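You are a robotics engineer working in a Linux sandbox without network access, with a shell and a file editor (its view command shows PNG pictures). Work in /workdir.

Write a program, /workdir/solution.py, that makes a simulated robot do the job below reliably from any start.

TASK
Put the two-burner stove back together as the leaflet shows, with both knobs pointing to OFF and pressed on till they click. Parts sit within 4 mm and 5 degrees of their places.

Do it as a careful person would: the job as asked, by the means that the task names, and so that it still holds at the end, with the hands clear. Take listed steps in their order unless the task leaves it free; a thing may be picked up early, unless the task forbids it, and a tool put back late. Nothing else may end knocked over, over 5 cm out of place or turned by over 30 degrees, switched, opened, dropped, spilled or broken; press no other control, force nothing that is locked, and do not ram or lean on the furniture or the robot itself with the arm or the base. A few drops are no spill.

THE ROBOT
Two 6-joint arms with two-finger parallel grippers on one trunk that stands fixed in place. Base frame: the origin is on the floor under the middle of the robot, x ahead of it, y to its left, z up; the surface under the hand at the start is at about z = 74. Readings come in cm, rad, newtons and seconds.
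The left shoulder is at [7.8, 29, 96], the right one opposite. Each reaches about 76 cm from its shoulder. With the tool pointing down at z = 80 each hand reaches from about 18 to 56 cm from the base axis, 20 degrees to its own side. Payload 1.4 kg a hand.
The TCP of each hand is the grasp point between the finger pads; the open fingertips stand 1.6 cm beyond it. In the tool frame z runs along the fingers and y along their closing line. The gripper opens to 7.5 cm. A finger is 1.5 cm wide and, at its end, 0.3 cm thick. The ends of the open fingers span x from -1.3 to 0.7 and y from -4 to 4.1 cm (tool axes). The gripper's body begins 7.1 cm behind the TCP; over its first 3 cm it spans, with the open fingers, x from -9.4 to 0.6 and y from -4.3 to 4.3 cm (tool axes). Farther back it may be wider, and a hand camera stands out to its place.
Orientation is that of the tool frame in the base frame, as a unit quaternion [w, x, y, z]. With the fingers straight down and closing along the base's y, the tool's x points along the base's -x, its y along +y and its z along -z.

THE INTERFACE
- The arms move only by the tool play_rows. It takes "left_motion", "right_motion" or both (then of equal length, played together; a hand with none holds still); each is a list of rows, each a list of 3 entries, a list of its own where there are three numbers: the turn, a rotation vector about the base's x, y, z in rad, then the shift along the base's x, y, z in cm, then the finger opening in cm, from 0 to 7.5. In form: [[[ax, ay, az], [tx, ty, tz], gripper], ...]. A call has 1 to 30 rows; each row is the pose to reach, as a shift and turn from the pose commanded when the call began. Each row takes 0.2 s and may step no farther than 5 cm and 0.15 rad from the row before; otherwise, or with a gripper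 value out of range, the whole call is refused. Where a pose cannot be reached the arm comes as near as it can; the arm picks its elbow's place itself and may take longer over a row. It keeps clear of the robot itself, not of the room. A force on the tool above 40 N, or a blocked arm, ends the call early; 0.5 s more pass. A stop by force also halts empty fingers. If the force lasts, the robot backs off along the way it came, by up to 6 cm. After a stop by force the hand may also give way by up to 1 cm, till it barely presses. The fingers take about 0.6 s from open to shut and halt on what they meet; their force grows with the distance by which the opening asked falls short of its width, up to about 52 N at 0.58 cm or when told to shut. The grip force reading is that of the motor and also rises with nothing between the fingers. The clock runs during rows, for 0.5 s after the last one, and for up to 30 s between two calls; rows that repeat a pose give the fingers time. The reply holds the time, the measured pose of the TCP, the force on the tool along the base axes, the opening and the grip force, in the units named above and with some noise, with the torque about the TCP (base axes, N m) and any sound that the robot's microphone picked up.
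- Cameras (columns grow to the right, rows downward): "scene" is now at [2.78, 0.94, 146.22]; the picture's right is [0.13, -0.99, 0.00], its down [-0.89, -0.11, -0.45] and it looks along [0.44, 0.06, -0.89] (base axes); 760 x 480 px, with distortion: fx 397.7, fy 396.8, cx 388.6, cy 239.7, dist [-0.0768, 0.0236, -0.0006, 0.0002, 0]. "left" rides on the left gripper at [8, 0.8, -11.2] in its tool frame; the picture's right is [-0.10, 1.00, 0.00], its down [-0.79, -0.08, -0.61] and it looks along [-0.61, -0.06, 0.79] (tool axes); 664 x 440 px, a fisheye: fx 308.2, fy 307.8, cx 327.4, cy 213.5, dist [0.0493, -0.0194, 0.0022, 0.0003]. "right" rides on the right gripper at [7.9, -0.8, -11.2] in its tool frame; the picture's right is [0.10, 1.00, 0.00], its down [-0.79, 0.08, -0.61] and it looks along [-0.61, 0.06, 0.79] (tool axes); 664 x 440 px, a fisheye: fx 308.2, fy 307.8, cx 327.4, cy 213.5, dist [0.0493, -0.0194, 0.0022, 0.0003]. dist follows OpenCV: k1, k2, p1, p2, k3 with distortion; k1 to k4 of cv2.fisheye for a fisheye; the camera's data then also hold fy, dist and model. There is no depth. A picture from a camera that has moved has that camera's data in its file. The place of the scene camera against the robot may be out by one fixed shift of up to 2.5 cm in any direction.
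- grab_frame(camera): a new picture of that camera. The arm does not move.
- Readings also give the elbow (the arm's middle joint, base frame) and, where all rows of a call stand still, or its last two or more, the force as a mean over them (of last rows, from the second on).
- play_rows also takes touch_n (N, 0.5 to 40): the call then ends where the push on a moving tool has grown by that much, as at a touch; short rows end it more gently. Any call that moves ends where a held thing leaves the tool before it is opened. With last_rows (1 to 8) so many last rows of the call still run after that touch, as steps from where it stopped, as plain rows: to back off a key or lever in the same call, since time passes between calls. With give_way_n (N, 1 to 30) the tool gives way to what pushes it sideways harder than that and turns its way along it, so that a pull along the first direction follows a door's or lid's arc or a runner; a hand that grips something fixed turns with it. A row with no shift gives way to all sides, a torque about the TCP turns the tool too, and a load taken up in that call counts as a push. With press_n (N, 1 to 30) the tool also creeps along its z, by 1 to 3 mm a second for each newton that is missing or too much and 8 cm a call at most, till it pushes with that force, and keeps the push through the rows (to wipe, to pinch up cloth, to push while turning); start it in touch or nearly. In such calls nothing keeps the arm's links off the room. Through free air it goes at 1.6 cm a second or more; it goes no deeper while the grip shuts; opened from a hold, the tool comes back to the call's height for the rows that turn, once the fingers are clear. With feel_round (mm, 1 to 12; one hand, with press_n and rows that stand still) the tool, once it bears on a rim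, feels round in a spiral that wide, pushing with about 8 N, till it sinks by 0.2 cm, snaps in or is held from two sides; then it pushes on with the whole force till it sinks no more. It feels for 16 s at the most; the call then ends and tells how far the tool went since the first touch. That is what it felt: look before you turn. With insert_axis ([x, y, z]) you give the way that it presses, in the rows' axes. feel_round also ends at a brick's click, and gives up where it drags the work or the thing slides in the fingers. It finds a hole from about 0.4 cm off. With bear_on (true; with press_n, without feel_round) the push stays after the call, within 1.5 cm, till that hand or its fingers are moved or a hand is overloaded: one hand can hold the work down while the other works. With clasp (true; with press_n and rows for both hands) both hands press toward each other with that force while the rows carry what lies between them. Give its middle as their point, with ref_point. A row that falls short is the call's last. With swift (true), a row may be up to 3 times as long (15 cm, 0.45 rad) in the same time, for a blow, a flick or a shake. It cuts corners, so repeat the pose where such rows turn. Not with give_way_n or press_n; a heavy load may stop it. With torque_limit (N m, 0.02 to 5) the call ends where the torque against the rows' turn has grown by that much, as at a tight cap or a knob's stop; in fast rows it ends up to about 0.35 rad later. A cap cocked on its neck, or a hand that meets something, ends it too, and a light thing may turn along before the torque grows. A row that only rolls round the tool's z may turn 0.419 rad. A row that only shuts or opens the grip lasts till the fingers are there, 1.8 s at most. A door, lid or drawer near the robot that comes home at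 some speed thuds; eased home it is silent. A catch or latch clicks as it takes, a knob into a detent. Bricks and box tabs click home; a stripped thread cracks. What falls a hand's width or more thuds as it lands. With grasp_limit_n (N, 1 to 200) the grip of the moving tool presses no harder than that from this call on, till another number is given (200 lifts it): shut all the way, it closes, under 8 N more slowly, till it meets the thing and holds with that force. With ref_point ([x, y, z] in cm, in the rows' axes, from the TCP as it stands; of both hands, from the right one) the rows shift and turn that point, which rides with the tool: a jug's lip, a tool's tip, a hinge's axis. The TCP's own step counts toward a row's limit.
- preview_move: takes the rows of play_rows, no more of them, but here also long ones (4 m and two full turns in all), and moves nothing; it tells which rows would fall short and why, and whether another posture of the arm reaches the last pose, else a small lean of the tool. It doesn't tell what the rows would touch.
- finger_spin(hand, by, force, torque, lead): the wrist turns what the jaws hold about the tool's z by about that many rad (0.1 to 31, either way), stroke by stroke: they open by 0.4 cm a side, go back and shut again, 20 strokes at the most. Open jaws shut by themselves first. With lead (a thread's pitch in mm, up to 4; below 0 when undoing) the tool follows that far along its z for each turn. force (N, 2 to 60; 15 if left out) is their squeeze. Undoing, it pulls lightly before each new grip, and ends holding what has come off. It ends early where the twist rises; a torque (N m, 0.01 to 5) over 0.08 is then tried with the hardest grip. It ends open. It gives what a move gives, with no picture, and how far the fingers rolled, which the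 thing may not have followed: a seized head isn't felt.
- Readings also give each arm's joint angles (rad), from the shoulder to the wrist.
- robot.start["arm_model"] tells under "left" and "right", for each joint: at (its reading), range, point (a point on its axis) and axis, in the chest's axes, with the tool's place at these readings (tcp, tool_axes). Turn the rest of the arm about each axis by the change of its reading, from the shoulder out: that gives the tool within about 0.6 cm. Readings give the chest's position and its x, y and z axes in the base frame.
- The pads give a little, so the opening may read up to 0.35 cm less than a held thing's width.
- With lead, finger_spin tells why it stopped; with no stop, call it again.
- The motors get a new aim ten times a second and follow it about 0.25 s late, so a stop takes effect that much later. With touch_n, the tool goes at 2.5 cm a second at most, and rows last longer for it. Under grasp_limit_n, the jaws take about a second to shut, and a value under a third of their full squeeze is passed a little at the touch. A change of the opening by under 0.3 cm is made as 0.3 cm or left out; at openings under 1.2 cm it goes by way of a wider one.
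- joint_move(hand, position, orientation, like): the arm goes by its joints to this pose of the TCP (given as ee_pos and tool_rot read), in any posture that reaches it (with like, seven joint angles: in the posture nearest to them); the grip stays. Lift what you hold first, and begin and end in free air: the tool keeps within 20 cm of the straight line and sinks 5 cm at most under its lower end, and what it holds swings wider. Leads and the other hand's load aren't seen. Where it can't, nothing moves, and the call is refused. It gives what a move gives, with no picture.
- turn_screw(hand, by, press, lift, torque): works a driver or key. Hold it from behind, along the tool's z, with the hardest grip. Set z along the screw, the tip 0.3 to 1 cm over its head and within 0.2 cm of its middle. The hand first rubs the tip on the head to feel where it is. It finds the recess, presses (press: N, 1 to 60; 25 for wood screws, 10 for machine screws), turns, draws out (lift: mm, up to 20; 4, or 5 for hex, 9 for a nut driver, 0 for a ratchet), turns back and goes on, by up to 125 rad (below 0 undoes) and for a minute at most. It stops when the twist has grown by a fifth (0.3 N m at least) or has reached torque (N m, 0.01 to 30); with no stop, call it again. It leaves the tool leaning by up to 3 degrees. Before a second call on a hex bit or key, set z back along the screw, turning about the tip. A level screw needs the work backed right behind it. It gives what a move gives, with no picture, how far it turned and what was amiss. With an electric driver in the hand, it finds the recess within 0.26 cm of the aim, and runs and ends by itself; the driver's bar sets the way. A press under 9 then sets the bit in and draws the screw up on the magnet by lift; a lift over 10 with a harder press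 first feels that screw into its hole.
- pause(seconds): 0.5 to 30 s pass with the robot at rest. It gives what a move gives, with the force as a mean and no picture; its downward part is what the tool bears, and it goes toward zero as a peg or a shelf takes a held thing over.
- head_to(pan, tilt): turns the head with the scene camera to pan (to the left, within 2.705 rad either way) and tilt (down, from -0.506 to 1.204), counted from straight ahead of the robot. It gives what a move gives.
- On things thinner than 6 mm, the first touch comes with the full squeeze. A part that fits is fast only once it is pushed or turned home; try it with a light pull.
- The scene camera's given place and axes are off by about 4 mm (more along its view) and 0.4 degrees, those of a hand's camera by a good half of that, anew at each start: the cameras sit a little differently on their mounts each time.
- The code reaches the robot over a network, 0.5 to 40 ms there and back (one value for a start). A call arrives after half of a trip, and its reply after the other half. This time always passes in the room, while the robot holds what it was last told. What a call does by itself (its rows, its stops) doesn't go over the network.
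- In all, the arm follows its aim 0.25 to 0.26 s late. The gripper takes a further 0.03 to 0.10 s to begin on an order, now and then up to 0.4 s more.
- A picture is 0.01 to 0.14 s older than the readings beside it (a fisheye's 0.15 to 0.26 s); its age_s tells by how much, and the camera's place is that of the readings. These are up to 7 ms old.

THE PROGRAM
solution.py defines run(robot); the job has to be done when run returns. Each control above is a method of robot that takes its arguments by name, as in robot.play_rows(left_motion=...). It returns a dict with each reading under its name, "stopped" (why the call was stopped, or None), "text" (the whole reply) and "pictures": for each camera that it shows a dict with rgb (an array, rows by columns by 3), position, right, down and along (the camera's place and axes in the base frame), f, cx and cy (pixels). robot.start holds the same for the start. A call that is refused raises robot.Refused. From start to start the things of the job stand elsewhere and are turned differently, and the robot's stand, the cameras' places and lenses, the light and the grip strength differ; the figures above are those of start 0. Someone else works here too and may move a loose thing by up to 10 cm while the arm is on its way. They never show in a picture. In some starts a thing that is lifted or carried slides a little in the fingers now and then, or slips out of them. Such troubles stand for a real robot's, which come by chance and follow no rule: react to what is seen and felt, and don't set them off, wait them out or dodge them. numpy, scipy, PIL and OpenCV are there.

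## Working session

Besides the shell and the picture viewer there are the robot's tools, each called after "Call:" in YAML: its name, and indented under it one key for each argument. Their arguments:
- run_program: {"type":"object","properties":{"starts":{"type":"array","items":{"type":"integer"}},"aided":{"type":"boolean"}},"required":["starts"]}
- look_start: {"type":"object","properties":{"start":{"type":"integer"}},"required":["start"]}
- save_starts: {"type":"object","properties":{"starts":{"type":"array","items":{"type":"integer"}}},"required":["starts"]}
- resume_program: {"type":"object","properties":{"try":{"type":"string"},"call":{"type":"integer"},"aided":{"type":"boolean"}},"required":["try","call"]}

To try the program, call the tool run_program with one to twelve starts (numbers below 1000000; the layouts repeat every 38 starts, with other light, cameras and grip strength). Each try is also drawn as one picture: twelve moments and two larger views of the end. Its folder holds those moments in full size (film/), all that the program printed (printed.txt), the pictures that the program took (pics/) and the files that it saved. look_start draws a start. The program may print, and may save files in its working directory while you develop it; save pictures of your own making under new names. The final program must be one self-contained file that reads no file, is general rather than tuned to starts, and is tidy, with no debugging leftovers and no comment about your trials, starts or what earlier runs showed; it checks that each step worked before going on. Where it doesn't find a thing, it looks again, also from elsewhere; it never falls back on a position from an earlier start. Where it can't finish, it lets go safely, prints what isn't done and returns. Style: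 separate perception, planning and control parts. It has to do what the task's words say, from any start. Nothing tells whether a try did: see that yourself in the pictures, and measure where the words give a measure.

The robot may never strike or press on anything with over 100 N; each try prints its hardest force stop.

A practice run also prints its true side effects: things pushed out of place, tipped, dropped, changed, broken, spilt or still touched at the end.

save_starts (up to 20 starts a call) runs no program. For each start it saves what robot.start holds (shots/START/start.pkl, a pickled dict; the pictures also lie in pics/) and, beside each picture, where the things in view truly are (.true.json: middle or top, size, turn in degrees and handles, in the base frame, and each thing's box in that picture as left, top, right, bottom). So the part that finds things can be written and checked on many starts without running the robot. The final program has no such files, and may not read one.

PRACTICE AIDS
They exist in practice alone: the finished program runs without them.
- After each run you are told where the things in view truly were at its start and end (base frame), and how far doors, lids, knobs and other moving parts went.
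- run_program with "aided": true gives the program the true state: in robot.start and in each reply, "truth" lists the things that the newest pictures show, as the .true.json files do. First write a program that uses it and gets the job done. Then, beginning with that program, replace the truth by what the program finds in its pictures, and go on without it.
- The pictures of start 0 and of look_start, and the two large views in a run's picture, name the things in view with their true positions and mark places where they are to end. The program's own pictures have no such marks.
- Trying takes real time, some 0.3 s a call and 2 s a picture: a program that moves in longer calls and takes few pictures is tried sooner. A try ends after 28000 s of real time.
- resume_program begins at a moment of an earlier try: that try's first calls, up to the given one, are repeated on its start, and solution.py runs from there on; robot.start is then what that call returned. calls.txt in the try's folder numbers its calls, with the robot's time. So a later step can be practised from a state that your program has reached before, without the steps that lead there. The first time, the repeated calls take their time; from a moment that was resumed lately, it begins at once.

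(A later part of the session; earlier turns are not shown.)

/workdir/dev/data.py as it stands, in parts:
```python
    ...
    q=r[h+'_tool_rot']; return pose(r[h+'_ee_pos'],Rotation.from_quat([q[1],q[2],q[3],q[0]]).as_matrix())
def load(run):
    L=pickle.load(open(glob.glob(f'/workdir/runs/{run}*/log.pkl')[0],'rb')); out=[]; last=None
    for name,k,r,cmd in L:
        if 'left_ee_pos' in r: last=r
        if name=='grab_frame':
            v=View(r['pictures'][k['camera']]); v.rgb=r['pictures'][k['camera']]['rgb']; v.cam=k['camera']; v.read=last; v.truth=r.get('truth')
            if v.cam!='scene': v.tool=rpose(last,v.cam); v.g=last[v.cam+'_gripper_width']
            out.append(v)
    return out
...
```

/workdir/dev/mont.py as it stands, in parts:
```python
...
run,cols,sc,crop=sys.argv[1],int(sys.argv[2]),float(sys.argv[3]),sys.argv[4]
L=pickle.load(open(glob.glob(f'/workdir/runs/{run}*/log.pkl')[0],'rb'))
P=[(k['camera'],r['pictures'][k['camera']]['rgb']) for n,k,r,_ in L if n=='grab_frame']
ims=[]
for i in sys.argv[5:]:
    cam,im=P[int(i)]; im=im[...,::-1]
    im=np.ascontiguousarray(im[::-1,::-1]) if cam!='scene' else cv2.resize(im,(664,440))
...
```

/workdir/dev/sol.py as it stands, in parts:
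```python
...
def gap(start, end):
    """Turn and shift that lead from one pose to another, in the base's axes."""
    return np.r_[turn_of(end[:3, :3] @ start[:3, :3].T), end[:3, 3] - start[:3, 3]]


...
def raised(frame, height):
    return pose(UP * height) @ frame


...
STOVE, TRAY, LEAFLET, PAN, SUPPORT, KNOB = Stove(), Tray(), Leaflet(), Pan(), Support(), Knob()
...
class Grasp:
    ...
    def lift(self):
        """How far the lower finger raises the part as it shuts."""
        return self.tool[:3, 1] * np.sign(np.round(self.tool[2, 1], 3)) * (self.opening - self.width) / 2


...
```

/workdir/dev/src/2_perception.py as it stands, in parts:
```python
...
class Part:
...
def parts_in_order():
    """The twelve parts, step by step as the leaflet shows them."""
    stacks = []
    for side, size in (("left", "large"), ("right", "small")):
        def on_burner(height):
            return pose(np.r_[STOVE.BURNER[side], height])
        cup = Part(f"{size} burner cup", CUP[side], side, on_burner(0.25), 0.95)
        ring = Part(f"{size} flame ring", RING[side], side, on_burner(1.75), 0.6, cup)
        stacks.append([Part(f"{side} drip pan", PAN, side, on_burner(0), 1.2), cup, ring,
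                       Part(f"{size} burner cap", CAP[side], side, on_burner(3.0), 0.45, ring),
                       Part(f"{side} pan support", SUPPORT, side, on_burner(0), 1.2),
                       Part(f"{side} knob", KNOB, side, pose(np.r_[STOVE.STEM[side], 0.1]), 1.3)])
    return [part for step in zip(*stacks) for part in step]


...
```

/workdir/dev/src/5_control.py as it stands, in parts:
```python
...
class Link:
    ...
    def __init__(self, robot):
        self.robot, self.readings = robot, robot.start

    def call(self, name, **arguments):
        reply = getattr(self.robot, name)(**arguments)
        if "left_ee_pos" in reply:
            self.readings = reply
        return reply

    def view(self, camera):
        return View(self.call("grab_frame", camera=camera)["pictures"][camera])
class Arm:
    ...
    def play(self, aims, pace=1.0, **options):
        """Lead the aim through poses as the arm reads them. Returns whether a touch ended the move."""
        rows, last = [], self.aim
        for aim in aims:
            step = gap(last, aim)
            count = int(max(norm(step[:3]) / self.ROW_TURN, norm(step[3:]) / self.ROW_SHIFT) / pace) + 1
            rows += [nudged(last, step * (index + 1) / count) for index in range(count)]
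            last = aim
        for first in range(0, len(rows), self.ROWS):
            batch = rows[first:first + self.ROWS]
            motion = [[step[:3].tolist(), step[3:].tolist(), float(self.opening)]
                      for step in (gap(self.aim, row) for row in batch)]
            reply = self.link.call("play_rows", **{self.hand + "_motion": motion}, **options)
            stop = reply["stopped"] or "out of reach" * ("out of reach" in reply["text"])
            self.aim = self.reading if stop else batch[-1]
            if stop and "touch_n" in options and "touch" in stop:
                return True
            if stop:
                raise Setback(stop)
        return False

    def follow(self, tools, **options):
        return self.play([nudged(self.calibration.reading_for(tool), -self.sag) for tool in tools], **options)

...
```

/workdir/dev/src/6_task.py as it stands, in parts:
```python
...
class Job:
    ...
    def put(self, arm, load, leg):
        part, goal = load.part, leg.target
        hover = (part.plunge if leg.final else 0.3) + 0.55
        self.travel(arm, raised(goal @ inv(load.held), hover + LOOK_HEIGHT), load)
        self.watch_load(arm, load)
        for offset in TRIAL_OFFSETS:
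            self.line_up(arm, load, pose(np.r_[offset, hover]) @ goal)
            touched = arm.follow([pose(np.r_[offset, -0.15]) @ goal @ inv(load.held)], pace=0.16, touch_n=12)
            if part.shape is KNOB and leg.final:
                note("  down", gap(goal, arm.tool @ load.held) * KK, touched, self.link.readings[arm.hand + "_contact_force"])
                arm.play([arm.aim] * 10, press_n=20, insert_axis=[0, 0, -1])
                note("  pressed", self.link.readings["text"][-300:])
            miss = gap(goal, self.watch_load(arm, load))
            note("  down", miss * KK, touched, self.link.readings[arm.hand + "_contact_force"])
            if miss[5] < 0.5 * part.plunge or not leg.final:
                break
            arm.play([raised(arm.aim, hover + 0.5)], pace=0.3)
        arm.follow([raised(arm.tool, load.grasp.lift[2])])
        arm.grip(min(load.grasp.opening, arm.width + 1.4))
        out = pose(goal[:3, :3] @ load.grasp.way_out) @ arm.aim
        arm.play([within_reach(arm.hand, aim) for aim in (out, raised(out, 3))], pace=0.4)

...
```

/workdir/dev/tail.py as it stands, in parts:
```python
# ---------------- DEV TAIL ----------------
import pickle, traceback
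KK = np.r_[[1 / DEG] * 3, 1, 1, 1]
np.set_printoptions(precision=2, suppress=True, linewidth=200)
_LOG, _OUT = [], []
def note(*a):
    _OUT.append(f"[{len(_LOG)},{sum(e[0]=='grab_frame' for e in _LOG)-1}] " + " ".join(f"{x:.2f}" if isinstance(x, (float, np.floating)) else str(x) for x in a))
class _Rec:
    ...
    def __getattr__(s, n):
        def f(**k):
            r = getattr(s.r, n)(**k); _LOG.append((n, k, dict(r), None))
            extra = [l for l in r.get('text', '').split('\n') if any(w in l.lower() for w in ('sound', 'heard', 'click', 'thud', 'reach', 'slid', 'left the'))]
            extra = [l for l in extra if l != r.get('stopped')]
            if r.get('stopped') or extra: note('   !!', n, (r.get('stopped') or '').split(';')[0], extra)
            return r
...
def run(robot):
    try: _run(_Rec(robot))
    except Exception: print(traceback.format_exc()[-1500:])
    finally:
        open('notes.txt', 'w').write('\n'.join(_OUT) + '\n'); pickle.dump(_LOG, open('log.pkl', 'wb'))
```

```bash
cd /workdir; cat > /tmp/t3.py <<'E'
import json,glob,numpy as np
for s in range(26):
    T={}
    for f in glob.glob(f'shots/{s}/pics/*.true.json'):
        d=json.load(open(f)); d=d if isinstance(d,list) else d.get('things',d)
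        for t in d: T[t['name'],t['centre'][1]<0 if t['name'] in('pan support','drip pan') else 0]=t
    if ('blue stove tray',0) not in T: print(s,'no tray'); continue
    tr=T['blue stove tray',0]; a=np.radians(tr['yaw']+90); R=np.array([[np.cos(a),-np.sin(a)],[np.sin(a),np.cos(a)]])
    out=[]
    for n,r in (('large burner cup',2.9),('small flame ring',2.4)):
        if (n,0) not in T: out.append(n+' ?'); continue
        c=np.array(T[n,0]['centre']); l=(c[:2]-tr['centre'][:2])@R; d=np.hypot(c[0]-6,c[1]+30)
        if l[0]>16 or d>63: out.append(f"{n.split()[-1]} in tray {l[0]:.1f},{l[1]:.1f} gap {l[0]-19.5-r:.1f} d {d:.1f}")
    if out:
        sp=T.get(('pan support',True)); print(s,'tray',tr['centre'][:2],tr['yaw']+90,out,'sup',((np.array(sp['centre'][:2])-tr['centre'][:2])@R).round(1) if sp else '')
E
python /tmp/t3.py
```

```text
1 tray [47.3, -46.6] 1.0 ['cup in tray 25.7,14.2 gap 3.3 d 66.7'] sup [ 8.9 -5.5]
4 tray [48.0, -45.5] 0.0 ['large burner cup ?'] sup [ 9.  -5.3]
5 tray [47.4, -35.1] -4.0 ['cup in tray 17.0,13.3 gap -5.4 d 59.7'] sup [ 9.  -5.3]
6 tray [46.3, -52.3] -1.0 ['cup in tray 18.0,12.7 gap -4.4 d 59.3'] sup [ 7.2 -4.9]
8 tray [53.2, -30.4] 1.0 ['cup in tray 17.7,13.0 gap -4.7 d 66.0'] sup [ 9.1 -5.2]
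9 tray [43.0, -40.5] 0.0 ['ring in tray 22.3,10.6 gap 0.4 d 59.3'] sup [ 9.  -5.3]
10 tray [37.8, -30.8] -1.0 ['ring in tray 21.1,12.0 gap -0.8 d 54.2'] sup [ 9.  -5.2]
11 tray [48.0, -35.5] 0.0 ['cup in tray 20.9,13.6 gap -1.5 d 63.4'] sup [ 9.  -5.3]
12 tray [43.0, -45.5] 0.0 ['cup in tray 20.8,11.7 gap -1.6 d 57.9'] sup [ 9.  -5.3]
13 tray [42.4, -41.1] -1.0 ['ring in tray 25.3,9.8 gap 3.4 d 61.9'] sup [ 9.  -5.3]
14 tray [47.8, -36.2] 1.0 ['ring in tray 24.1,16.6 gap 2.2 d 66.5'] sup [ 9.  -5.3]
15 tray [53.0, -50.5] 0.0 ['cup in tray 24.8,6.6 gap 2.4 d 73.1'] sup [ 9.  -5.3]
16 tray [53.2, -46.7] -1.0 ['cup in tray 23.0,16.4 gap 0.6 d 70.5', 'ring in tray 22.3,8.5 gap 0.4 d 70.1'] sup [ 9.  -5.3]
17 tray [47.6, -41.1] 2.0 ['cup in tray 17.7,11.8 gap -4.7 d 58.9'] sup [ 9.1 -5.2]
22 no tray
23 tray [43.5, -45.9] 0.0 ['cup in tray 24.2,12.7 gap 1.8 d 61.8'] sup [ 9.  -5.3]
25 tray [43.0, -50.5] 0.0 ['cup in tray 30.4,15.2 gap 8.0 d 67.6'] sup [ 9.  -5.3]
```

```bash
cd /workdir/dev; python - <<'E'
def sub(f,a,b):
    s=open(f).read(); assert s.count(a)==1,(f,a,s.count(a)); open(f,'w').write(s.replace(a,b))
f='src/2_perception.py'
sub(f,"on_burner(0.25), 0.95","on_burner(0.23), 0.95")
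sub(f,"on_burner(1.75), 0.6","on_burner(1.67), 0.6")
sub(f,"on_burner(3.0), 0.45","on_burner(2.85), 0.45")
sub(f,"STOVE.STEM[side], 0.1]), 1.3","STOVE.STEM[side], 0.18]), 1.2")
f='src/5_control.py'
sub(f,'''"touch_n" in options and "touch" in stop''','''"by as much as was asked" in stop''')
sub(f,"self.robot, self.readings = robot, robot.start\n","self.robot, self.readings, self.sounds = robot, robot.start, []\n")
sub(f,'''            self.readings = reply
''','''            self.readings = reply
        if reply.get("heard"):
            self.sounds.append(reply["heard"])
''')
f='src/6_task.py'
sub(f,'''            if part.shape is KNOB and leg.final:
                note("  down", gap(goal, arm.tool @ load.held) * KK, touched, self.link.readings[arm.hand + "_contact_force"])
                arm.play([arm.aim] * 10, press_n=20, insert_axis=[0, 0, -1])
                note("  pressed", self.link.readings["text"][-300:])
''','')
sub(f,'''        arm.follow([raised(arm.tool, load.grasp.lift[2])])
''','''        if part.shape is KNOB and leg.final:
            arm.play([arm.aim] * 10, press_n=20, insert_axis=[0, 0, -1])
        if load.grasp.lift[2] > 0:
            arm.follow([raised(arm.tool, load.grasp.lift[2])])
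''')
f='tail.py'
sub(f,"_LOG.append((n, k, dict(r), None))","""_LOG.append((n, k, dict(r, pictures={c: {a: b for a, b in p.items() if a != 'rgb'} for c, p in (r.get('pictures') or {}).items()}), None))
            for t in r.get('truth') or []:
                if t['name'] in ('two-burner stove', 'stove leaflet') or 'tray' in t['name']: continue
                old = _TRUTH.setdefault(t['name'], [])
                if n == 'grab_frame' and not any(np.allclose(o, t['centre'], atol=.3) for o in old):
                    if len(_LOG) > 30: note('      T', t['name'], t['centre'], t.get('tilt'))
                    old.append(t['centre'])""")
sub(f,"_LOG, _OUT = [], []","_LOG, _OUT, _TRUTH = [], [], {}")
sub(f,"""    finally:
""","""    finally:
        note('cpu', time.process_time())
""")
sub(f,"import pickle, traceback","import pickle, traceback, time")
E
cat > runlog.py <<'E'
import pickle,glob,cv2,numpy as np
def log(run):
    d=glob.glob(f'/workdir/runs/{run}*')[0] if not glob.glob(f'/workdir/runs/{run}') else f'/workdir/runs/{run}'
    L=pickle.load(open(d+'/log.pkl','rb')); F=sorted(glob.glob(d+'/pics/*.png'),key=lambda f:int(f.split('/')[-1].split('_')[0]))[3:]
    class Lazy(dict):
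        def __missing__(s,k): return cv2.imread(s['file'])[...,::-1]
    i=0
    for n,k,r,_ in L:
        if n=='grab_frame':
            p=r['pictures'][k['camera']]; r['pictures'][k['camera']]=Lazy(p,file=F[i]); i+=1
    return L
E
python - <<'E'
s=open('/workdir/dev/mont.py').read()
s=s.replace("L=pickle.load(open(glob.glob(f'/workdir/runs/{run}*/log.pkl')[0],'rb'))","from runlog import log; L=log(run)").replace("r['pictures'][k['camera']]['rgb'])","r['pictures'][k['camera']])").replace("cam,im=P[int(i)]; im=im[...,::-1]","cam,im=P[int(i)]; im=im['rgb'][...,::-1]")
open('/workdir/dev/mont.py','w').write(s)
s=open('/workdir/dev/data.py').read()
s=s.replace("def load(run):\n    L=pickle.load(open(glob.glob(f'/workdir/runs/{run}*/log.pkl')[0],'rb')); out=[]; last=None","from runlog import log\ndef load(run,only=None):\n    L=log(run); out=[]; last=None")
s=s.replace("        if name=='grab_frame':\n","        if name=='grab_frame':\n            if only is not None and len(out) not in only: out.append(None); continue\n")
open('/workdir/dev/data.py','w').write(s)
E
./build.sh
```

```text
(no output)
```

Call:
run_program:
  starts: [2,3,5,6,10,11,12,13]
  aided: true

```text
start 2: the program ran to its end; ended at 786 s after 465 calls; force stops 0; side effects: none; picture: runs/014_start2/film.png
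truly, at the start (base frame, cm): two-burner stove middle [49.8, 2.1, 77.7], turned -87.0 degrees; drip pan middle [43.2, 50.0, 75.0], turned -90.0 degrees; large burner cup middle [66.1, -28.5, 75.4], turned 6.0 degrees; large flame ring middle [56.2, 35.5, 75.2], turned 65.0 degrees; large burner cap middle [48.2, -30.1, 75.0], turned -90.0 degrees; pan support middle [62.0, 49.8, 77.0], turned -90.0 degrees; drip pan middle [41.7, -49.7, 75.1], turned 94.0 degrees; small burner cup middle [66.3, 36.0, 75.4], turned 81.0 degrees; small flame ring middle [57.4, -30.1, 75.2], turned -90.0 degrees; small burner cap middle [45.4, 32.9, 75.0], turned 25.0 degrees; pan support middle [62.0, -45.8, 77.0], turned -90.0 degrees; stove knob middle [38.1, 31.0, 75.5], turned 131.0 degrees; stove knob middle [37.5, -33.7, 75.5], turned 110.0 degrees; blue stove tray middle [53.0, -40.5, 74.6], turned -90.0 degrees; green stove tray middle [53.0, 44.5, 74.6], turned -90.0 degrees
truly, at the end (base frame, cm): two-burner stove middle [49.8, 2.1, 77.7], turned -87.0 degrees; drip pan middle [51.5, 14.2, 80.8], turned -116.0 degrees; large burner cup middle [51.3, 14.2, 81.5], turned 10.0 degrees; large flame ring middle [51.4, 14.2, 82.7], turned 39.0 degrees; large burner cap middle [51.5, 14.3, 83.6], turned -57.0 degrees; pan support middle [51.4, 14.2, 82.8], turned -87.0 degrees; drip pan middle [52.7, -9.9, 80.8], turned 144.0 degrees; small burner cup middle [52.7, -9.8, 81.5], turned 26.0 degrees; small flame ring middle [52.6, -9.8, 82.7], turned -56.0 degrees; small burner cap middle [52.7, -9.8, 83.6], turned 44.0 degrees; pan support middle [52.7, -9.8, 82.8], turned -87.0 degrees; stove knob middle [38.3, 6.4, 81.5], turned -86.0 degrees; stove knob middle [38.9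, -3.5, 81.5], turned -87.0 degrees; green stove tray middle [53.0, 44.5, 74.6], turned -90.0 degrees

start 3: the program ran to its end; ended at 214 s after 112 calls; force stops 0; side effects: none; picture: runs/014_start3/film.png
truly, at the start (base frame, cm): two-burner stove middle [42.8, -7.8, 77.7], turned -88.0 degrees; drip pan middle [32.5, 42.4, 75.0], turned 76.0 degrees; large burner cup middle [57.5, -39.2, 75.4], turned -41.0 degrees; large flame ring middle [49.2, 22.4, 75.3], turned 72.0 degrees; large burner cap middle [37.6, -41.7, 75.0], turned 151.0 degrees; pan support middle [52.2, 40.6, 77.0], turned -90.0 degrees; drip pan middle [32.1, -55.9, 75.0], turned -168.0 degrees; small burner cup middle [59.3, 25.2, 75.4], turned -120.0 degrees; small flame ring middle [47.4, -40.1, 75.2], turned -90.0 degrees; small burner cap middle [35.6, 22.1, 75.0], turned 3.0 degrees; pan support middle [52.0, -55.8, 77.0], turned -90.0 degrees; stove knob middle [29.2, 29.2, 75.5], turned 116.0 degrees; stove knob middle [27.3, -39.8, 75.5], turned 153.0 degrees; green stove tray middle [43.2, 35.3, 74.6], turned -90.0 degrees; roti cloth middle [45.6, 63.1, 75.3], its own corners [[38.0, 63.6, 74.1], [45.6, 67.8, 74.1], [58.2, 68.2, 74.1], [46.9, 58.0, 74.1]], 30% lying open; blue stove tray middle [43.0, -50.5, 74.6], turned -90.0 degrees
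truly, at the end (base frame, cm): two-burner stove middle [42.8, -7.8, 77.7], turned -88.0 degrees; drip pan middle [44.9, 4.3, 80.8], turned 4.0 degrees; large burner cup middle [57.5, -39.2, 75.4], turned -40.0 degrees; large flame ring middle [49.2, 22.4, 75.3], turned 72.0 degrees; large burner cap middle [37.6, -41.7, 75.0], turned 151.0 degrees; pan support middle [52.2, 40.6, 77.0], turned -90.0 degrees; drip pan middle [35.6, -52.1, 75.0], turned -163.0 degrees; small burner cup middle [59.3, 25.2, 75.4], turned -120.0 degrees; small flame ring middle [47.4, -40.1, 75.2], turned -90.0 degrees; small burner cap middle [35.6, 22.1, 75.0], turned 3.0 degrees; pan support middle [52.0, -55.8, 77.0], turned -90.0 degrees; stove knob middle [29.2, 29.2, 75.5], turned 116.0 degrees; stove knob middle [27.3, -39.8, 75.5], turned 153.0 degrees; blue stove tray middle [43.0, -50.5, 74.6], turned -90.0 degrees; green stove tray middle [43.2, 35.3, 74.6], turned -90.0 degrees; roti cloth middle [45.6, 63.1, 75.3], its own corners [[38.0, 63.6, 74.1], [45.6, 67.8, 74.1], [58.2, 68.2, 74.1], [46.9, 58.0, 74.1]], 30% lying open
Not done: the right drip pan won't go into its place

start 5: the program ran to its end; ended at 196 s after 100 calls; force stops 0; side effects: none; picture: runs/014_start5/film.png
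truly, at the start (base frame, cm): two-burner stove middle [45.3, 7.9, 77.7], turned -91.0 degrees; drip pan middle [40.1, 57.5, 75.0], turned -92.0 degrees; large burner cup middle [65.3, -23.0, 75.4], turned 17.0 degrees; large flame ring middle [53.8, 41.2, 75.2], turned -92.0 degrees; large burner cap middle [44.9, -24.7, 75.0], turned -88.0 degrees; pan support middle [58.9, 56.7, 77.0], turned -92.0 degrees; drip pan middle [37.2, -40.0, 75.0], turned -94.0 degrees; small burner cup middle [64.1, 43.8, 75.4], turned 11.0 degrees; small flame ring middle [52.4, -25.0, 75.2], turned -94.0 degrees; small burner cap middle [42.4, 46.0, 75.0], turned 90.0 degrees; pan support middle [56.0, -41.0, 77.0], turned -94.0 degrees; stove knob middle [33.2, 43.4, 75.5], turned -91.0 degrees; stove knob middle [35.2, -28.6, 75.5], turned -113.0 degrees; blue stove tray middle [47.4, -35.1, 74.6], turned -94.0 degrees; green stove tray middle [49.7, 51.7, 74.6], turned -92.0 degrees
truly, at the end (base frame, cm): two-burner stove middle [45.3, 7.9, 77.7], turned -91.0 degrees; drip pan middle [47.7, 19.7, 80.8], turned -135.0 degrees; large burner cup middle [65.3, -23.0, 75.4], turned 17.0 degrees; large flame ring middle [53.8, 41.2, 75.2], turned -92.0 degrees; large burner cap middle [44.9, -24.7, 75.0], turned -88.0 degrees; pan support middle [58.9, 56.7, 77.0], turned -92.0 degrees; drip pan middle [37.2, -40.0, 75.0], turned -94.0 degrees; small burner cup middle [64.1, 43.8, 75.4], turned 11.0 degrees; small flame ring middle [52.4, -25.0, 75.2], turned -94.0 degrees; small burner cap middle [42.4, 46.0, 75.0], turned 90.0 degrees; pan support middle [56.0, -41.0, 77.0], turned -94.0 degrees; stove knob middle [33.2, 43.4, 75.5], turned -91.0 degrees; stove knob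 middle [35.2, -28.6, 75.5], turned -113.0 degrees; blue stove tray middle [47.4, -35.1, 74.6], turned -94.0 degrees; green stove tray middle [49.7, 51.7, 74.6], turned -92.0 degrees
Not done: the right drip pan won't go into its place

start 6: the program ran to its end; ended at 323 s after 166 calls; force stops 1, the hardest at 44 N; side effects: stove cup1 is still touched; picture: runs/014_start6/film.png
truly, at the start (base frame, cm): two-burner stove middle [48.0, -8.3, 77.7], turned -89.0 degrees; drip pan middle [38.8, 40.6, 75.0], turned -92.0 degrees; large burner cup middle [64.5, -39.9, 75.4], turned 88.0 degrees; large flame ring middle [52.5, 24.2, 75.2], turned -92.0 degrees; large burner cap middle [39.1, -39.9, 75.0], turned 134.0 degrees; pan support middle [57.6, 39.8, 77.0], turned -92.0 degrees; drip pan middle [36.3, -57.6, 75.0], turned -91.0 degrees; small burner cup middle [60.3, 21.4, 75.4], turned 85.0 degrees; small flame ring middle [55.9, -41.9, 75.2], turned -81.0 degrees; small burner cap middle [43.9, 26.5, 75.0], turned -156.0 degrees; pan support middle [53.4, -57.3, 77.0], turned -1.0 degrees; stove knob middle [34.4, 21.9, 75.5], turned 104.0 degrees; stove knob middle [30.0, -42.6, 75.5], turned -52.0 degrees; blue stove tray middle [46.3, -52.3, 74.6], turned -91.0 degrees; green stove tray middle [48.5, 34.8, 74.6], turned -92.0 degrees
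truly, at the end (base frame, cm): two-burner stove middle [48.0, -8.3, 77.7], turned -89.0 degrees; drip pan middle [50.2, 3.7, 80.8], turned -134.0 degrees; large burner cup middle [50.0, 3.7, 81.5], turned 134.0 degrees; large flame ring middle [52.1, 24.6, 75.2], turned -99.0 degrees; large burner cap middle [39.1, -40.0, 75.0], turned 133.0 degrees; pan support middle [57.6, 39.8, 77.0], turned -92.0 degrees; drip pan middle [50.5, -20.4, 80.8], turned -42.0 degrees; small burner cup middle [57.6, 19.7, 75.4], turned 66.0 degrees; small flame ring middle [55.9, -42.1, 75.2], turned -81.0 degrees; small burner cap middle [43.9, 26.5, 75.0], turned -156.0 degrees; pan support middle [53.4, -57.4, 77.0], turned -1.0 degrees; stove knob middle [34.4, 21.9, 75.5], turned 104.0 degrees; stove knob middle [30.0, -42.7, 75.5], turned -52.0 degrees; green stove tray middle [48.5, 34.8, 74.6], turned -92.0 degrees; stove leaflet middle [74.7, -8.9, 87.3], turned -91.0 degrees; blue stove tray middle [46.2, -52.4, 74.6], turned -92.0 degrees
Traceback (most recent call last):
  File "solution.py", line 1344, in install
    self.put(arm, self.pick(arm, part, leg), leg)
                  ~~~~~~~~~^^^^^^^^^^^^^^^^
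  File "solution.py", line 1360, in pick
    raise Setback("it isn't where it was")
<run_path>.Setback: it isn't where it was

During handling of the above exception, another exception occurred:

Traceback (most recent call last):
  File "solution.py", line 1457, in run
    try: _run(_Rec(robot))
         ~~~~^^^^^^^^^^^^^
  File "solution.py", line 1428, in run
    job.run()
    ~~~~~~~^^
  File "solution.py", line 1227, in run
    self.install(part)
    ~~~~~~~~~~~~^^^^^^
  File "solution.py", line 1349, in install
    arm.play([within_reach(arm.hand, raised(arm.reading, rise)) for rise in (2, 4)])
    ~~~~~~~~^^^^^^^^^^^^^^^^^^^^^^^^^^^^^^^^^^^^^^^^^^^^^^^^^^^^^^^^^^^^^^^^^^^^^^^^
  File "solution.py", line 1146, in play
    raise Setback(stop)
<run_path>.Setback: out of reach

start 10: the program ran to its end; ended at 174 s after 89 calls; force stops 0; side effects: none; picture: runs/014_start10/film.png
truly, at the start (base frame, cm): two-burner stove middle [38.4, 13.3, 77.7], turned -90.0 degrees; drip pan middle [26.0, 62.2, 75.0], turned -89.0 degrees; large burner cup middle [49.0, -22.1, 75.4], turned 43.0 degrees; large flame ring middle [43.6, 46.6, 75.2], turned -91.0 degrees; large burner cap middle [36.9, -20.4, 75.0], turned 93.0 degrees; pan support middle [45.1, 61.6, 77.0], turned -88.0 degrees; drip pan middle [29.3, -38.4, 75.0], turned 3.0 degrees; small burner cup middle [50.3, 46.1, 75.4], turned -88.0 degrees; small flame ring middle [59.1, -19.2, 75.1], turned -166.0 degrees; small burner cap middle [34.9, 48.0, 75.0], turned 3.0 degrees; pan support middle [46.7, -36.2, 77.0], turned -91.0 degrees; stove knob middle [22.8, 45.0, 75.5], turned -53.0 degrees; stove knob middle [29.9, -24.5, 75.5], turned -81.0 degrees; stove leaflet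 middle [64.5, 12.0, 87.3], turned -90.0 degrees; blue stove tray middle [37.8, -30.8, 74.6], turned -91.0 degrees; green stove tray middle [36.3, 56.0, 74.6], turned -88.0 degrees
truly, at the end (base frame, cm): two-burner stove middle [38.4, 13.3, 77.7], turned -90.0 degrees; drip pan middle [40.6, 25.5, 80.8], turned -163.0 degrees; large burner cup middle [49.0, -22.1, 75.4], turned 43.0 degrees; large flame ring middle [43.6, 46.6, 75.2], turned -91.0 degrees; large burner cap middle [36.9, -20.4, 75.0], turned 93.0 degrees; pan support middle [45.1, 61.6, 77.0], turned -88.0 degrees; drip pan middle [29.3, -38.4, 75.0], turned 3.0 degrees; small burner cup middle [50.3, 46.1, 75.4], turned -88.0 degrees; small flame ring middle [59.1, -19.2, 75.1], turned -166.0 degrees; small burner cap middle [34.9, 48.0, 75.0], turned 3.0 degrees; pan support middle [46.7, -36.2, 77.0], turned -91.0 degrees; stove knob middle [22.8, 45.0, 75.5], turned -53.0 degrees; stove knob middle [29.9, -24.5, 75.5], turned -81.0 degrees; blue stove tray middle [37.8, -30.8, 74.6], turned -91.0 degrees; green stove tray middle [36.3, 56.0, 74.6], turned -88.0 degrees
Not done: the right drip pan won't go into its place

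start 11: the program ran to its end; ended at 409 s after 231 calls; force stops 0; side effects: none; picture: runs/014_start11/film.png
truly, at the start (base frame, cm): two-burner stove middle [45.0, 6.0, 77.7], turned -91.0 degrees; drip pan middle [38.3, 56.5, 75.0], turned -90.0 degrees; large burner cup middle [68.9, -21.9, 75.1], turned -15.0 degrees; large flame ring middle [52.6, 40.7, 75.2], turned -90.0 degrees; large burner cap middle [43.2, -25.1, 75.0], turned -90.0 degrees; pan support middle [57.1, 56.4, 77.0], turned -90.0 degrees; drip pan middle [36.5, -44.5, 75.0], turned 156.0 degrees; small burner cup middle [62.2, 43.1, 75.4], turned -18.0 degrees; small flame ring middle [54.3, -22.5, 75.2], turned -162.0 degrees; small burner cap middle [41.6, 42.6, 75.0], turned -66.0 degrees; pan support middle [57.0, -40.8, 77.0], turned -90.0 degrees; stove knob middle [34.2, 40.6, 75.5], turned -55.0 degrees; stove knob middle [35.5, -28.8, 75.5], turned 16.0 degrees; blue stove tray middle [48.0, -35.5, 74.6], turned -90.0 degrees
truly, at the end (base frame, cm): two-burner stove middle [45.0, 6.0, 77.7], turned -91.0 degrees; drip pan middle [47.6, 17.8, 80.8], turned -132.0 degrees; large burner cup middle [47.5, 18.0, 81.5], turned 0.0 degrees; large flame ring middle [47.5, 18.1, 82.7], turned -137.0 degrees; large burner cap middle [43.2, -25.1, 75.0], turned -90.0 degrees; pan support middle [57.1, 56.4, 77.0], turned -90.0 degrees; drip pan middle [47.1, -6.1, 80.8], turned -132.0 degrees; small burner cup middle [46.9, -6.0, 81.5], turned -80.0 degrees; small flame ring middle [46.9, -6.0, 82.7], turned 136.0 degrees; small burner cap middle [41.6, 42.6, 75.0], turned -66.0 degrees; pan support middle [57.0, -40.8, 77.0], turned -90.0 degrees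; stove knob middle [34.2, 40.6, 75.5], turned -55.0 degrees; stove knob middle [35.5, -28.8, 75.5], turned 16.0 degrees; green stove tray middle [48.1, 51.0, 74.6], turned -90.0 degrees
Not done: the large burner cap isn't in sight

start 12: the program ran to its end; ended at 204 s after 101 calls; force stops 0; side effects: none; picture: runs/014_start12/film.png
truly, at the start (base frame, cm): two-burner stove middle [39.5, -3.0, 77.7], turned -90.0 degrees; drip pan middle [32.1, 48.5, 75.0], turned -27.0 degrees; large burner cup middle [63.8, -33.8, 75.1], turned -96.0 degrees; large flame ring middle [47.4, 29.1, 75.2], turned -90.0 degrees; large burner cap middle [35.2, -34.5, 75.0], turned 165.0 degrees; pan support middle [52.0, 44.8, 77.0], turned -90.0 degrees; drip pan middle [33.3, -48.3, 75.0], turned 1.0 degrees; small burner cup middle [59.2, 26.8, 75.4], turned -10.0 degrees; small flame ring middle [54.7, -36.4, 75.2], turned 55.0 degrees; small burner cap middle [37.6, 25.3, 75.1], turned -178.0 degrees; pan support middle [52.0, -50.8, 77.0], turned -90.0 degrees; stove knob middle [27.6, 30.4, 75.5], turned 27.0 degrees; stove knob middle [27.6, -37.6, 75.5], turned 88.0 degrees; blue stove tray middle [43.0, -45.5, 74.6], turned -90.0 degrees; green stove tray middle [43.0, 39.5, 74.6], turned -90.0 degrees
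truly, at the end (base frame, cm): two-burner stove middle [39.5, -3.0, 77.7], turned -90.0 degrees; drip pan middle [41.9, 9.1, 80.8], turned -88.0 degrees; large burner cup middle [63.8, -33.8, 75.1], turned -96.0 degrees; large flame ring middle [47.4, 29.1, 75.2], turned -90.0 degrees; large burner cap middle [35.2, -34.5, 75.0], turned 165.0 degrees; pan support middle [52.0, 44.8, 77.0], turned -90.0 degrees; drip pan middle [33.3, -48.3, 75.0], turned 1.0 degrees; small burner cup middle [59.2, 26.8, 75.4], turned -10.0 degrees; small flame ring middle [54.7, -36.4, 75.2], turned 55.0 degrees; small burner cap middle [37.6, 25.3, 75.1], turned -178.0 degrees; pan support middle [52.0, -50.8, 77.0], turned -90.0 degrees; stove knob middle [27.6, 30.4, 75.5], turned 27.0 degrees; stove knob middle [27.6, -37.6, 75.5], turned 88.0 degrees; blue stove tray middle [43.0, -45.5, 74.6], turned -90.0 degrees; green stove tray middle [43.0, 39.5, 74.6], turned -90.0 degrees; roti cloth middle [45.6, 68.1, 75.3], its own corners [[38.0, 68.6, 74.1], [45.6, 72.8, 74.1], [58.2, 73.2, 74.1], [46.9, 63.1, 74.1]], 30% lying open
Not done: the right drip pan won't go into its place

start 13: the program ran to its end; ended at 529 s after 320 calls; force stops 0; side effects: none; picture: runs/014_start13/film.png
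truly, at the start (base frame, cm): two-burner stove middle [43.6, 1.9, 77.7], turned -91.0 degrees; drip pan middle [30.3, 49.5, 75.0], turned -123.0 degrees; large burner cup middle [48.1, -30.9, 75.4], turned -2.0 degrees; large flame ring middle [46.6, 32.2, 75.2], turned 82.0 degrees; large burner cap middle [37.9, -30.6, 75.0], turned -91.0 degrees; pan support middle [51.6, 50.0, 77.0], turned -90.0 degrees; drip pan middle [32.5, -46.4, 75.0], turned -91.0 degrees; small flame ring middle [67.9, -31.7, 74.8], turned -130.0 degrees; small burner cap middle [37.8, 34.4, 75.0], turned -90.0 degrees; pan support middle [51.3, -46.6, 77.0], turned -91.0 degrees; stove knob middle [28.6, 34.4, 75.5], turned -55.0 degrees; stove knob middle [28.7, -30.4, 75.5], turned -161.0 degrees; blue stove tray middle [42.4, -41.1, 74.6], turned -91.0 degrees; green stove tray middle [42.6, 44.7, 74.6], turned -90.0 degrees; stove leaflet middle [69.5, 2.0, 87.3], turned -90.0 degrees
truly, at the end (base frame, cm): two-burner stove middle [43.6, 1.9, 77.7], turned -91.0 degrees; drip pan middle [46.2, 13.9, 80.8], turned 173.0 degrees; large burner cup middle [45.9, 13.9, 81.5], turned 57.0 degrees; large flame ring middle [45.9, 14.0, 82.7], turned -21.0 degrees; large burner cap middle [37.9, -30.6, 75.0], turned -91.0 degrees; pan support middle [51.6, 50.0, 77.0], turned -90.0 degrees; drip pan middle [45.6, -10.3, 80.8], turned -32.0 degrees; small burner cup middle [45.7, -10.1, 81.5], turned 74.0 degrees; small flame ring middle [45.7, -10.0, 82.7], turned -100.0 degrees; small burner cap middle [37.8, 34.4, 75.0], turned -90.0 degrees; pan support middle [51.3, -46.6, 77.0], turned -91.0 degrees; stove knob middle [28.6, 34.4, 75.5], turned -55.0 degrees; stove knob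 middle [28.7, -30.4, 75.5], turned -161.0 degrees; stove leaflet middle [69.5, 2.0, 87.3], turned -90.0 degrees; blue stove tray middle [42.4, -41.1, 74.6], turned -91.0 degrees; green stove tray middle [42.6, 44.7, 74.6], turned -90.0 degrees
Not done: the small flame ring won't go into its place
```

```bash
cd /workdir; for d in runs/014*; do echo "#### $d $(tail -1 $d/notes.txt)"; grep -a "SETBACK\|!!\|False$" $d/notes.txt | grep -av "snap" | cut -c1-150 | head -12; done
```

```text
#### runs/014_start10 [89,18] cpu 38.11
[70,16]    !! play_rows  ["right hand out of reach, approached as far as the arm can: row 9 (row 9: the arm would meet the robot's body; short by 0.3 
[70,16] SETBACK out of reach 1.48
[75,17] SETBACK it isn't where it was 1.48
[81,18]    !! play_rows  ["right hand out of reach, approached as far as the arm can: row 9 (row 9: the arm would meet the robot's body; short by 0.6 
[81,18] SETBACK out of reach 1.48
[84,18]    !! play_rows  ["right hand out of reach, approached as far as the arm can: row 3 (row 3: the arm would meet the robot's body; short by 1.0 
[84,18] SETBACK out of reach 1.48
[87,18]    !! play_rows  ["right hand out of reach, approached as far as the arm can: row 3 (row 3: the arm would meet the robot's body; short by 0.9 
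[87,18] SETBACK out of reach 1.48
#### runs/014_start11 [231,59] cpu 66.95
[117,29]    !! play_rows stopped in row 4 (right hand): the force on the tool changed by as much as was asked []
[222,56] SETBACK it isn't where it was 7.47
#### runs/014_start12 [101,25] cpu 47.20
[67,17] SETBACK it isn't where it was 1.52
[75,19] SETBACK it isn't where it was 1.52
[83,21] SETBACK it isn't where it was 1.52
[91,23] SETBACK it isn't where it was 1.52
[99,25] SETBACK it isn't where it was 1.52
#### runs/014_start13 [320,77] cpu 80.46
[144,36] SETBACK it isn't where it was 7.36
[149,37] SETBACK it isn't where it was 7.36
[244,59]    !! play_rows stopped in row 4 (left hand): the force on the tool changed by as much as was asked []
[266,65] SETBACK it isn't where it was 6.40
[295,72]   placed [  3.53 -11.66   1.52   1.  ] False
[298,73] SETBACK it isn't where it was 6.40
[308,75] SETBACK it isn't where it was 6.40
[318,77] SETBACK it isn't where it was 6.40
#### runs/014_start2 [465,111] cpu 97.29
[367,89]   placed [ -9.07 -12.03   0.08   1.  ] False
[433,104]   placed [-2.05  0.02  0.02  1.  ] False
#### runs/014_start3 [112,27] cpu 45.88
[78,19]    !! play_rows stopped in row 9 (right hand): the held thing left the tool []
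[78,19] SETBACK stopped in row 9 (right hand): the held thing left the tool; the commanded pose  0.00
[86,21] SETBACK it isn't where it was 1.50
[94,23] SETBACK it isn't where it was 1.50
[102,25] SETBACK it isn't where it was 1.50
[110,27] SETBACK it isn't where it was 1.50
#### runs/014_start5 [100,25] cpu 47.71
[66,17] SETBACK it isn't where it was 1.53
[74,19] SETBACK it isn't where it was 1.53
[82,21] SETBACK it isn't where it was 1.53
[90,23] SETBACK it isn't where it was 1.53
[98,25] SETBACK it isn't where it was 1.53
#### runs/014_start6 [166,38] cpu 68.05
[34,9] SETBACK it isn't where it was 1.50
[39,10] SETBACK it isn't where it was 1.50
[47,12] SETBACK it isn't where it was 1.50
[148,35] SETBACK it isn't where it was 6.18
[153,36] SETBACK it isn't where it was 6.18
[159,37]    !! play_rows stopped in row 3 (left hand): the force on the tool passed its limit at 44 N (the readings are from after the stop) []
[159,37] SETBACK stopped in row 3 (left hand): the force on the tool passed its limit at 44 N (th 6.18
[164,38] SETBACK it isn't where it was 6.18
[166,38]    !! play_rows  ["left hand out of reach, approached as far as the arm can: row 2 (row 2: the arm can't take that pose from this posture; sh
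```

```bash
cd /workdir; for s in 5 12 3; do echo "## $s"; grep -a -B4 -m1 "SETBACK it isn" runs/014_start$s/notes.txt | cut -c1-120; done; grep -a -m3 "candidate" runs/014_start6/notes.txt; grep -a -B6 "SETBACK" runs/014_start11/notes.txt | cut -c1-120; cd dev; python - <<'E'
import cv2,numpy as np
from runlog import log
ims=[]
for run,i in (('014_start5',17),('014_start12',17),('014_start3',21),('014_start6',9),('014_start11',56),('014_start13',36)):
    P=[r['pictures'][k['camera']] for n,k,r,_ in log(run) if n=='grab_frame']
    ims.append(cv2.resize(np.ascontiguousarray(P[i]['rgb'][::-1,::-1,::-1]),None,fx=.62,fy=.62,interpolation=cv2.INTER_AREA))
cv2.imwrite('/tmp/a.png',np.vstack([np.hstack(ims[:3]),np.hstack(ims[3:])]))
E
```

```text
## 5
[66,17]   candidate right drip pan [ 35.81 -40.4   75.15] 0.19 0.86
[66,17]   candidate right drip pan [ 37.42 -41.84  74.76] 0.19 0.87
[66,17]   candidate right drip pan [ 37.36 -39.8   75.02] 0.14 0.90
[66,17]   candidate right drip pan [ 36.04 -41.75  75.04] 0.13 0.89
[66,17] SETBACK it isn't where it was 1.53
## 12
[67,17]   candidate right drip pan [ 33.9  -46.93  75.13] 0.28 0.90
[67,17]   candidate right drip pan [ 32.87 -47.64  75.31] 0.25 0.91
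[67,17]   candidate right drip pan [ 33.14 -48.64  75.31] 0.17 0.88
[67,17]   candidate right drip pan [ 34.5  -48.99  75.5 ] 0.16 0.83
[67,17] SETBACK it isn't where it was 1.52
## 3
[86,21]   candidate right drip pan [ 32.79 -52.99  75.14] 0.26 0.89
[86,21]   candidate right drip pan [ 32.87 -52.01  75.35] 0.22 0.91
[86,21]   candidate right drip pan [ 47.01 -50.48  75.03] 0.18 0.90
[86,21]   candidate right drip pan [ 33.26 -54.23  75.  ] 0.16 0.86
[86,21] SETBACK it isn't where it was 1.50
[34,9]   candidate left drip pan [36.72 42.53 76.16] 0.59 0.87
[39,10]   candidate left drip pan [36.25 42.25 76.2 ] 0.36 0.87
[39,10]   candidate left drip pan [35.48 42.29 76.34] 0.25 0.90
[219,55] == large burner cap right final cost 3.28 tilt 43.00 yaws 30.01 43.18
[222,56]   candidate large burner cap [ 40.84 -25.56  75.76] 0.50 1.00
[222,56]   candidate large burner cap [ 54.73 -36.25  76.13] 0.26 0.97
[222,56]   candidate large burner cap [ 48.2  -36.01  76.17] 0.24 1.00
[222,56]   candidate large burner cap [ 48.15 -37.42  75.83] 0.14 0.96
[222,56]   candidate large burner cap [ 40.   -27.16  76.02] 0.07 1.00
[222,56] SETBACK it isn't where it was 7.47
```

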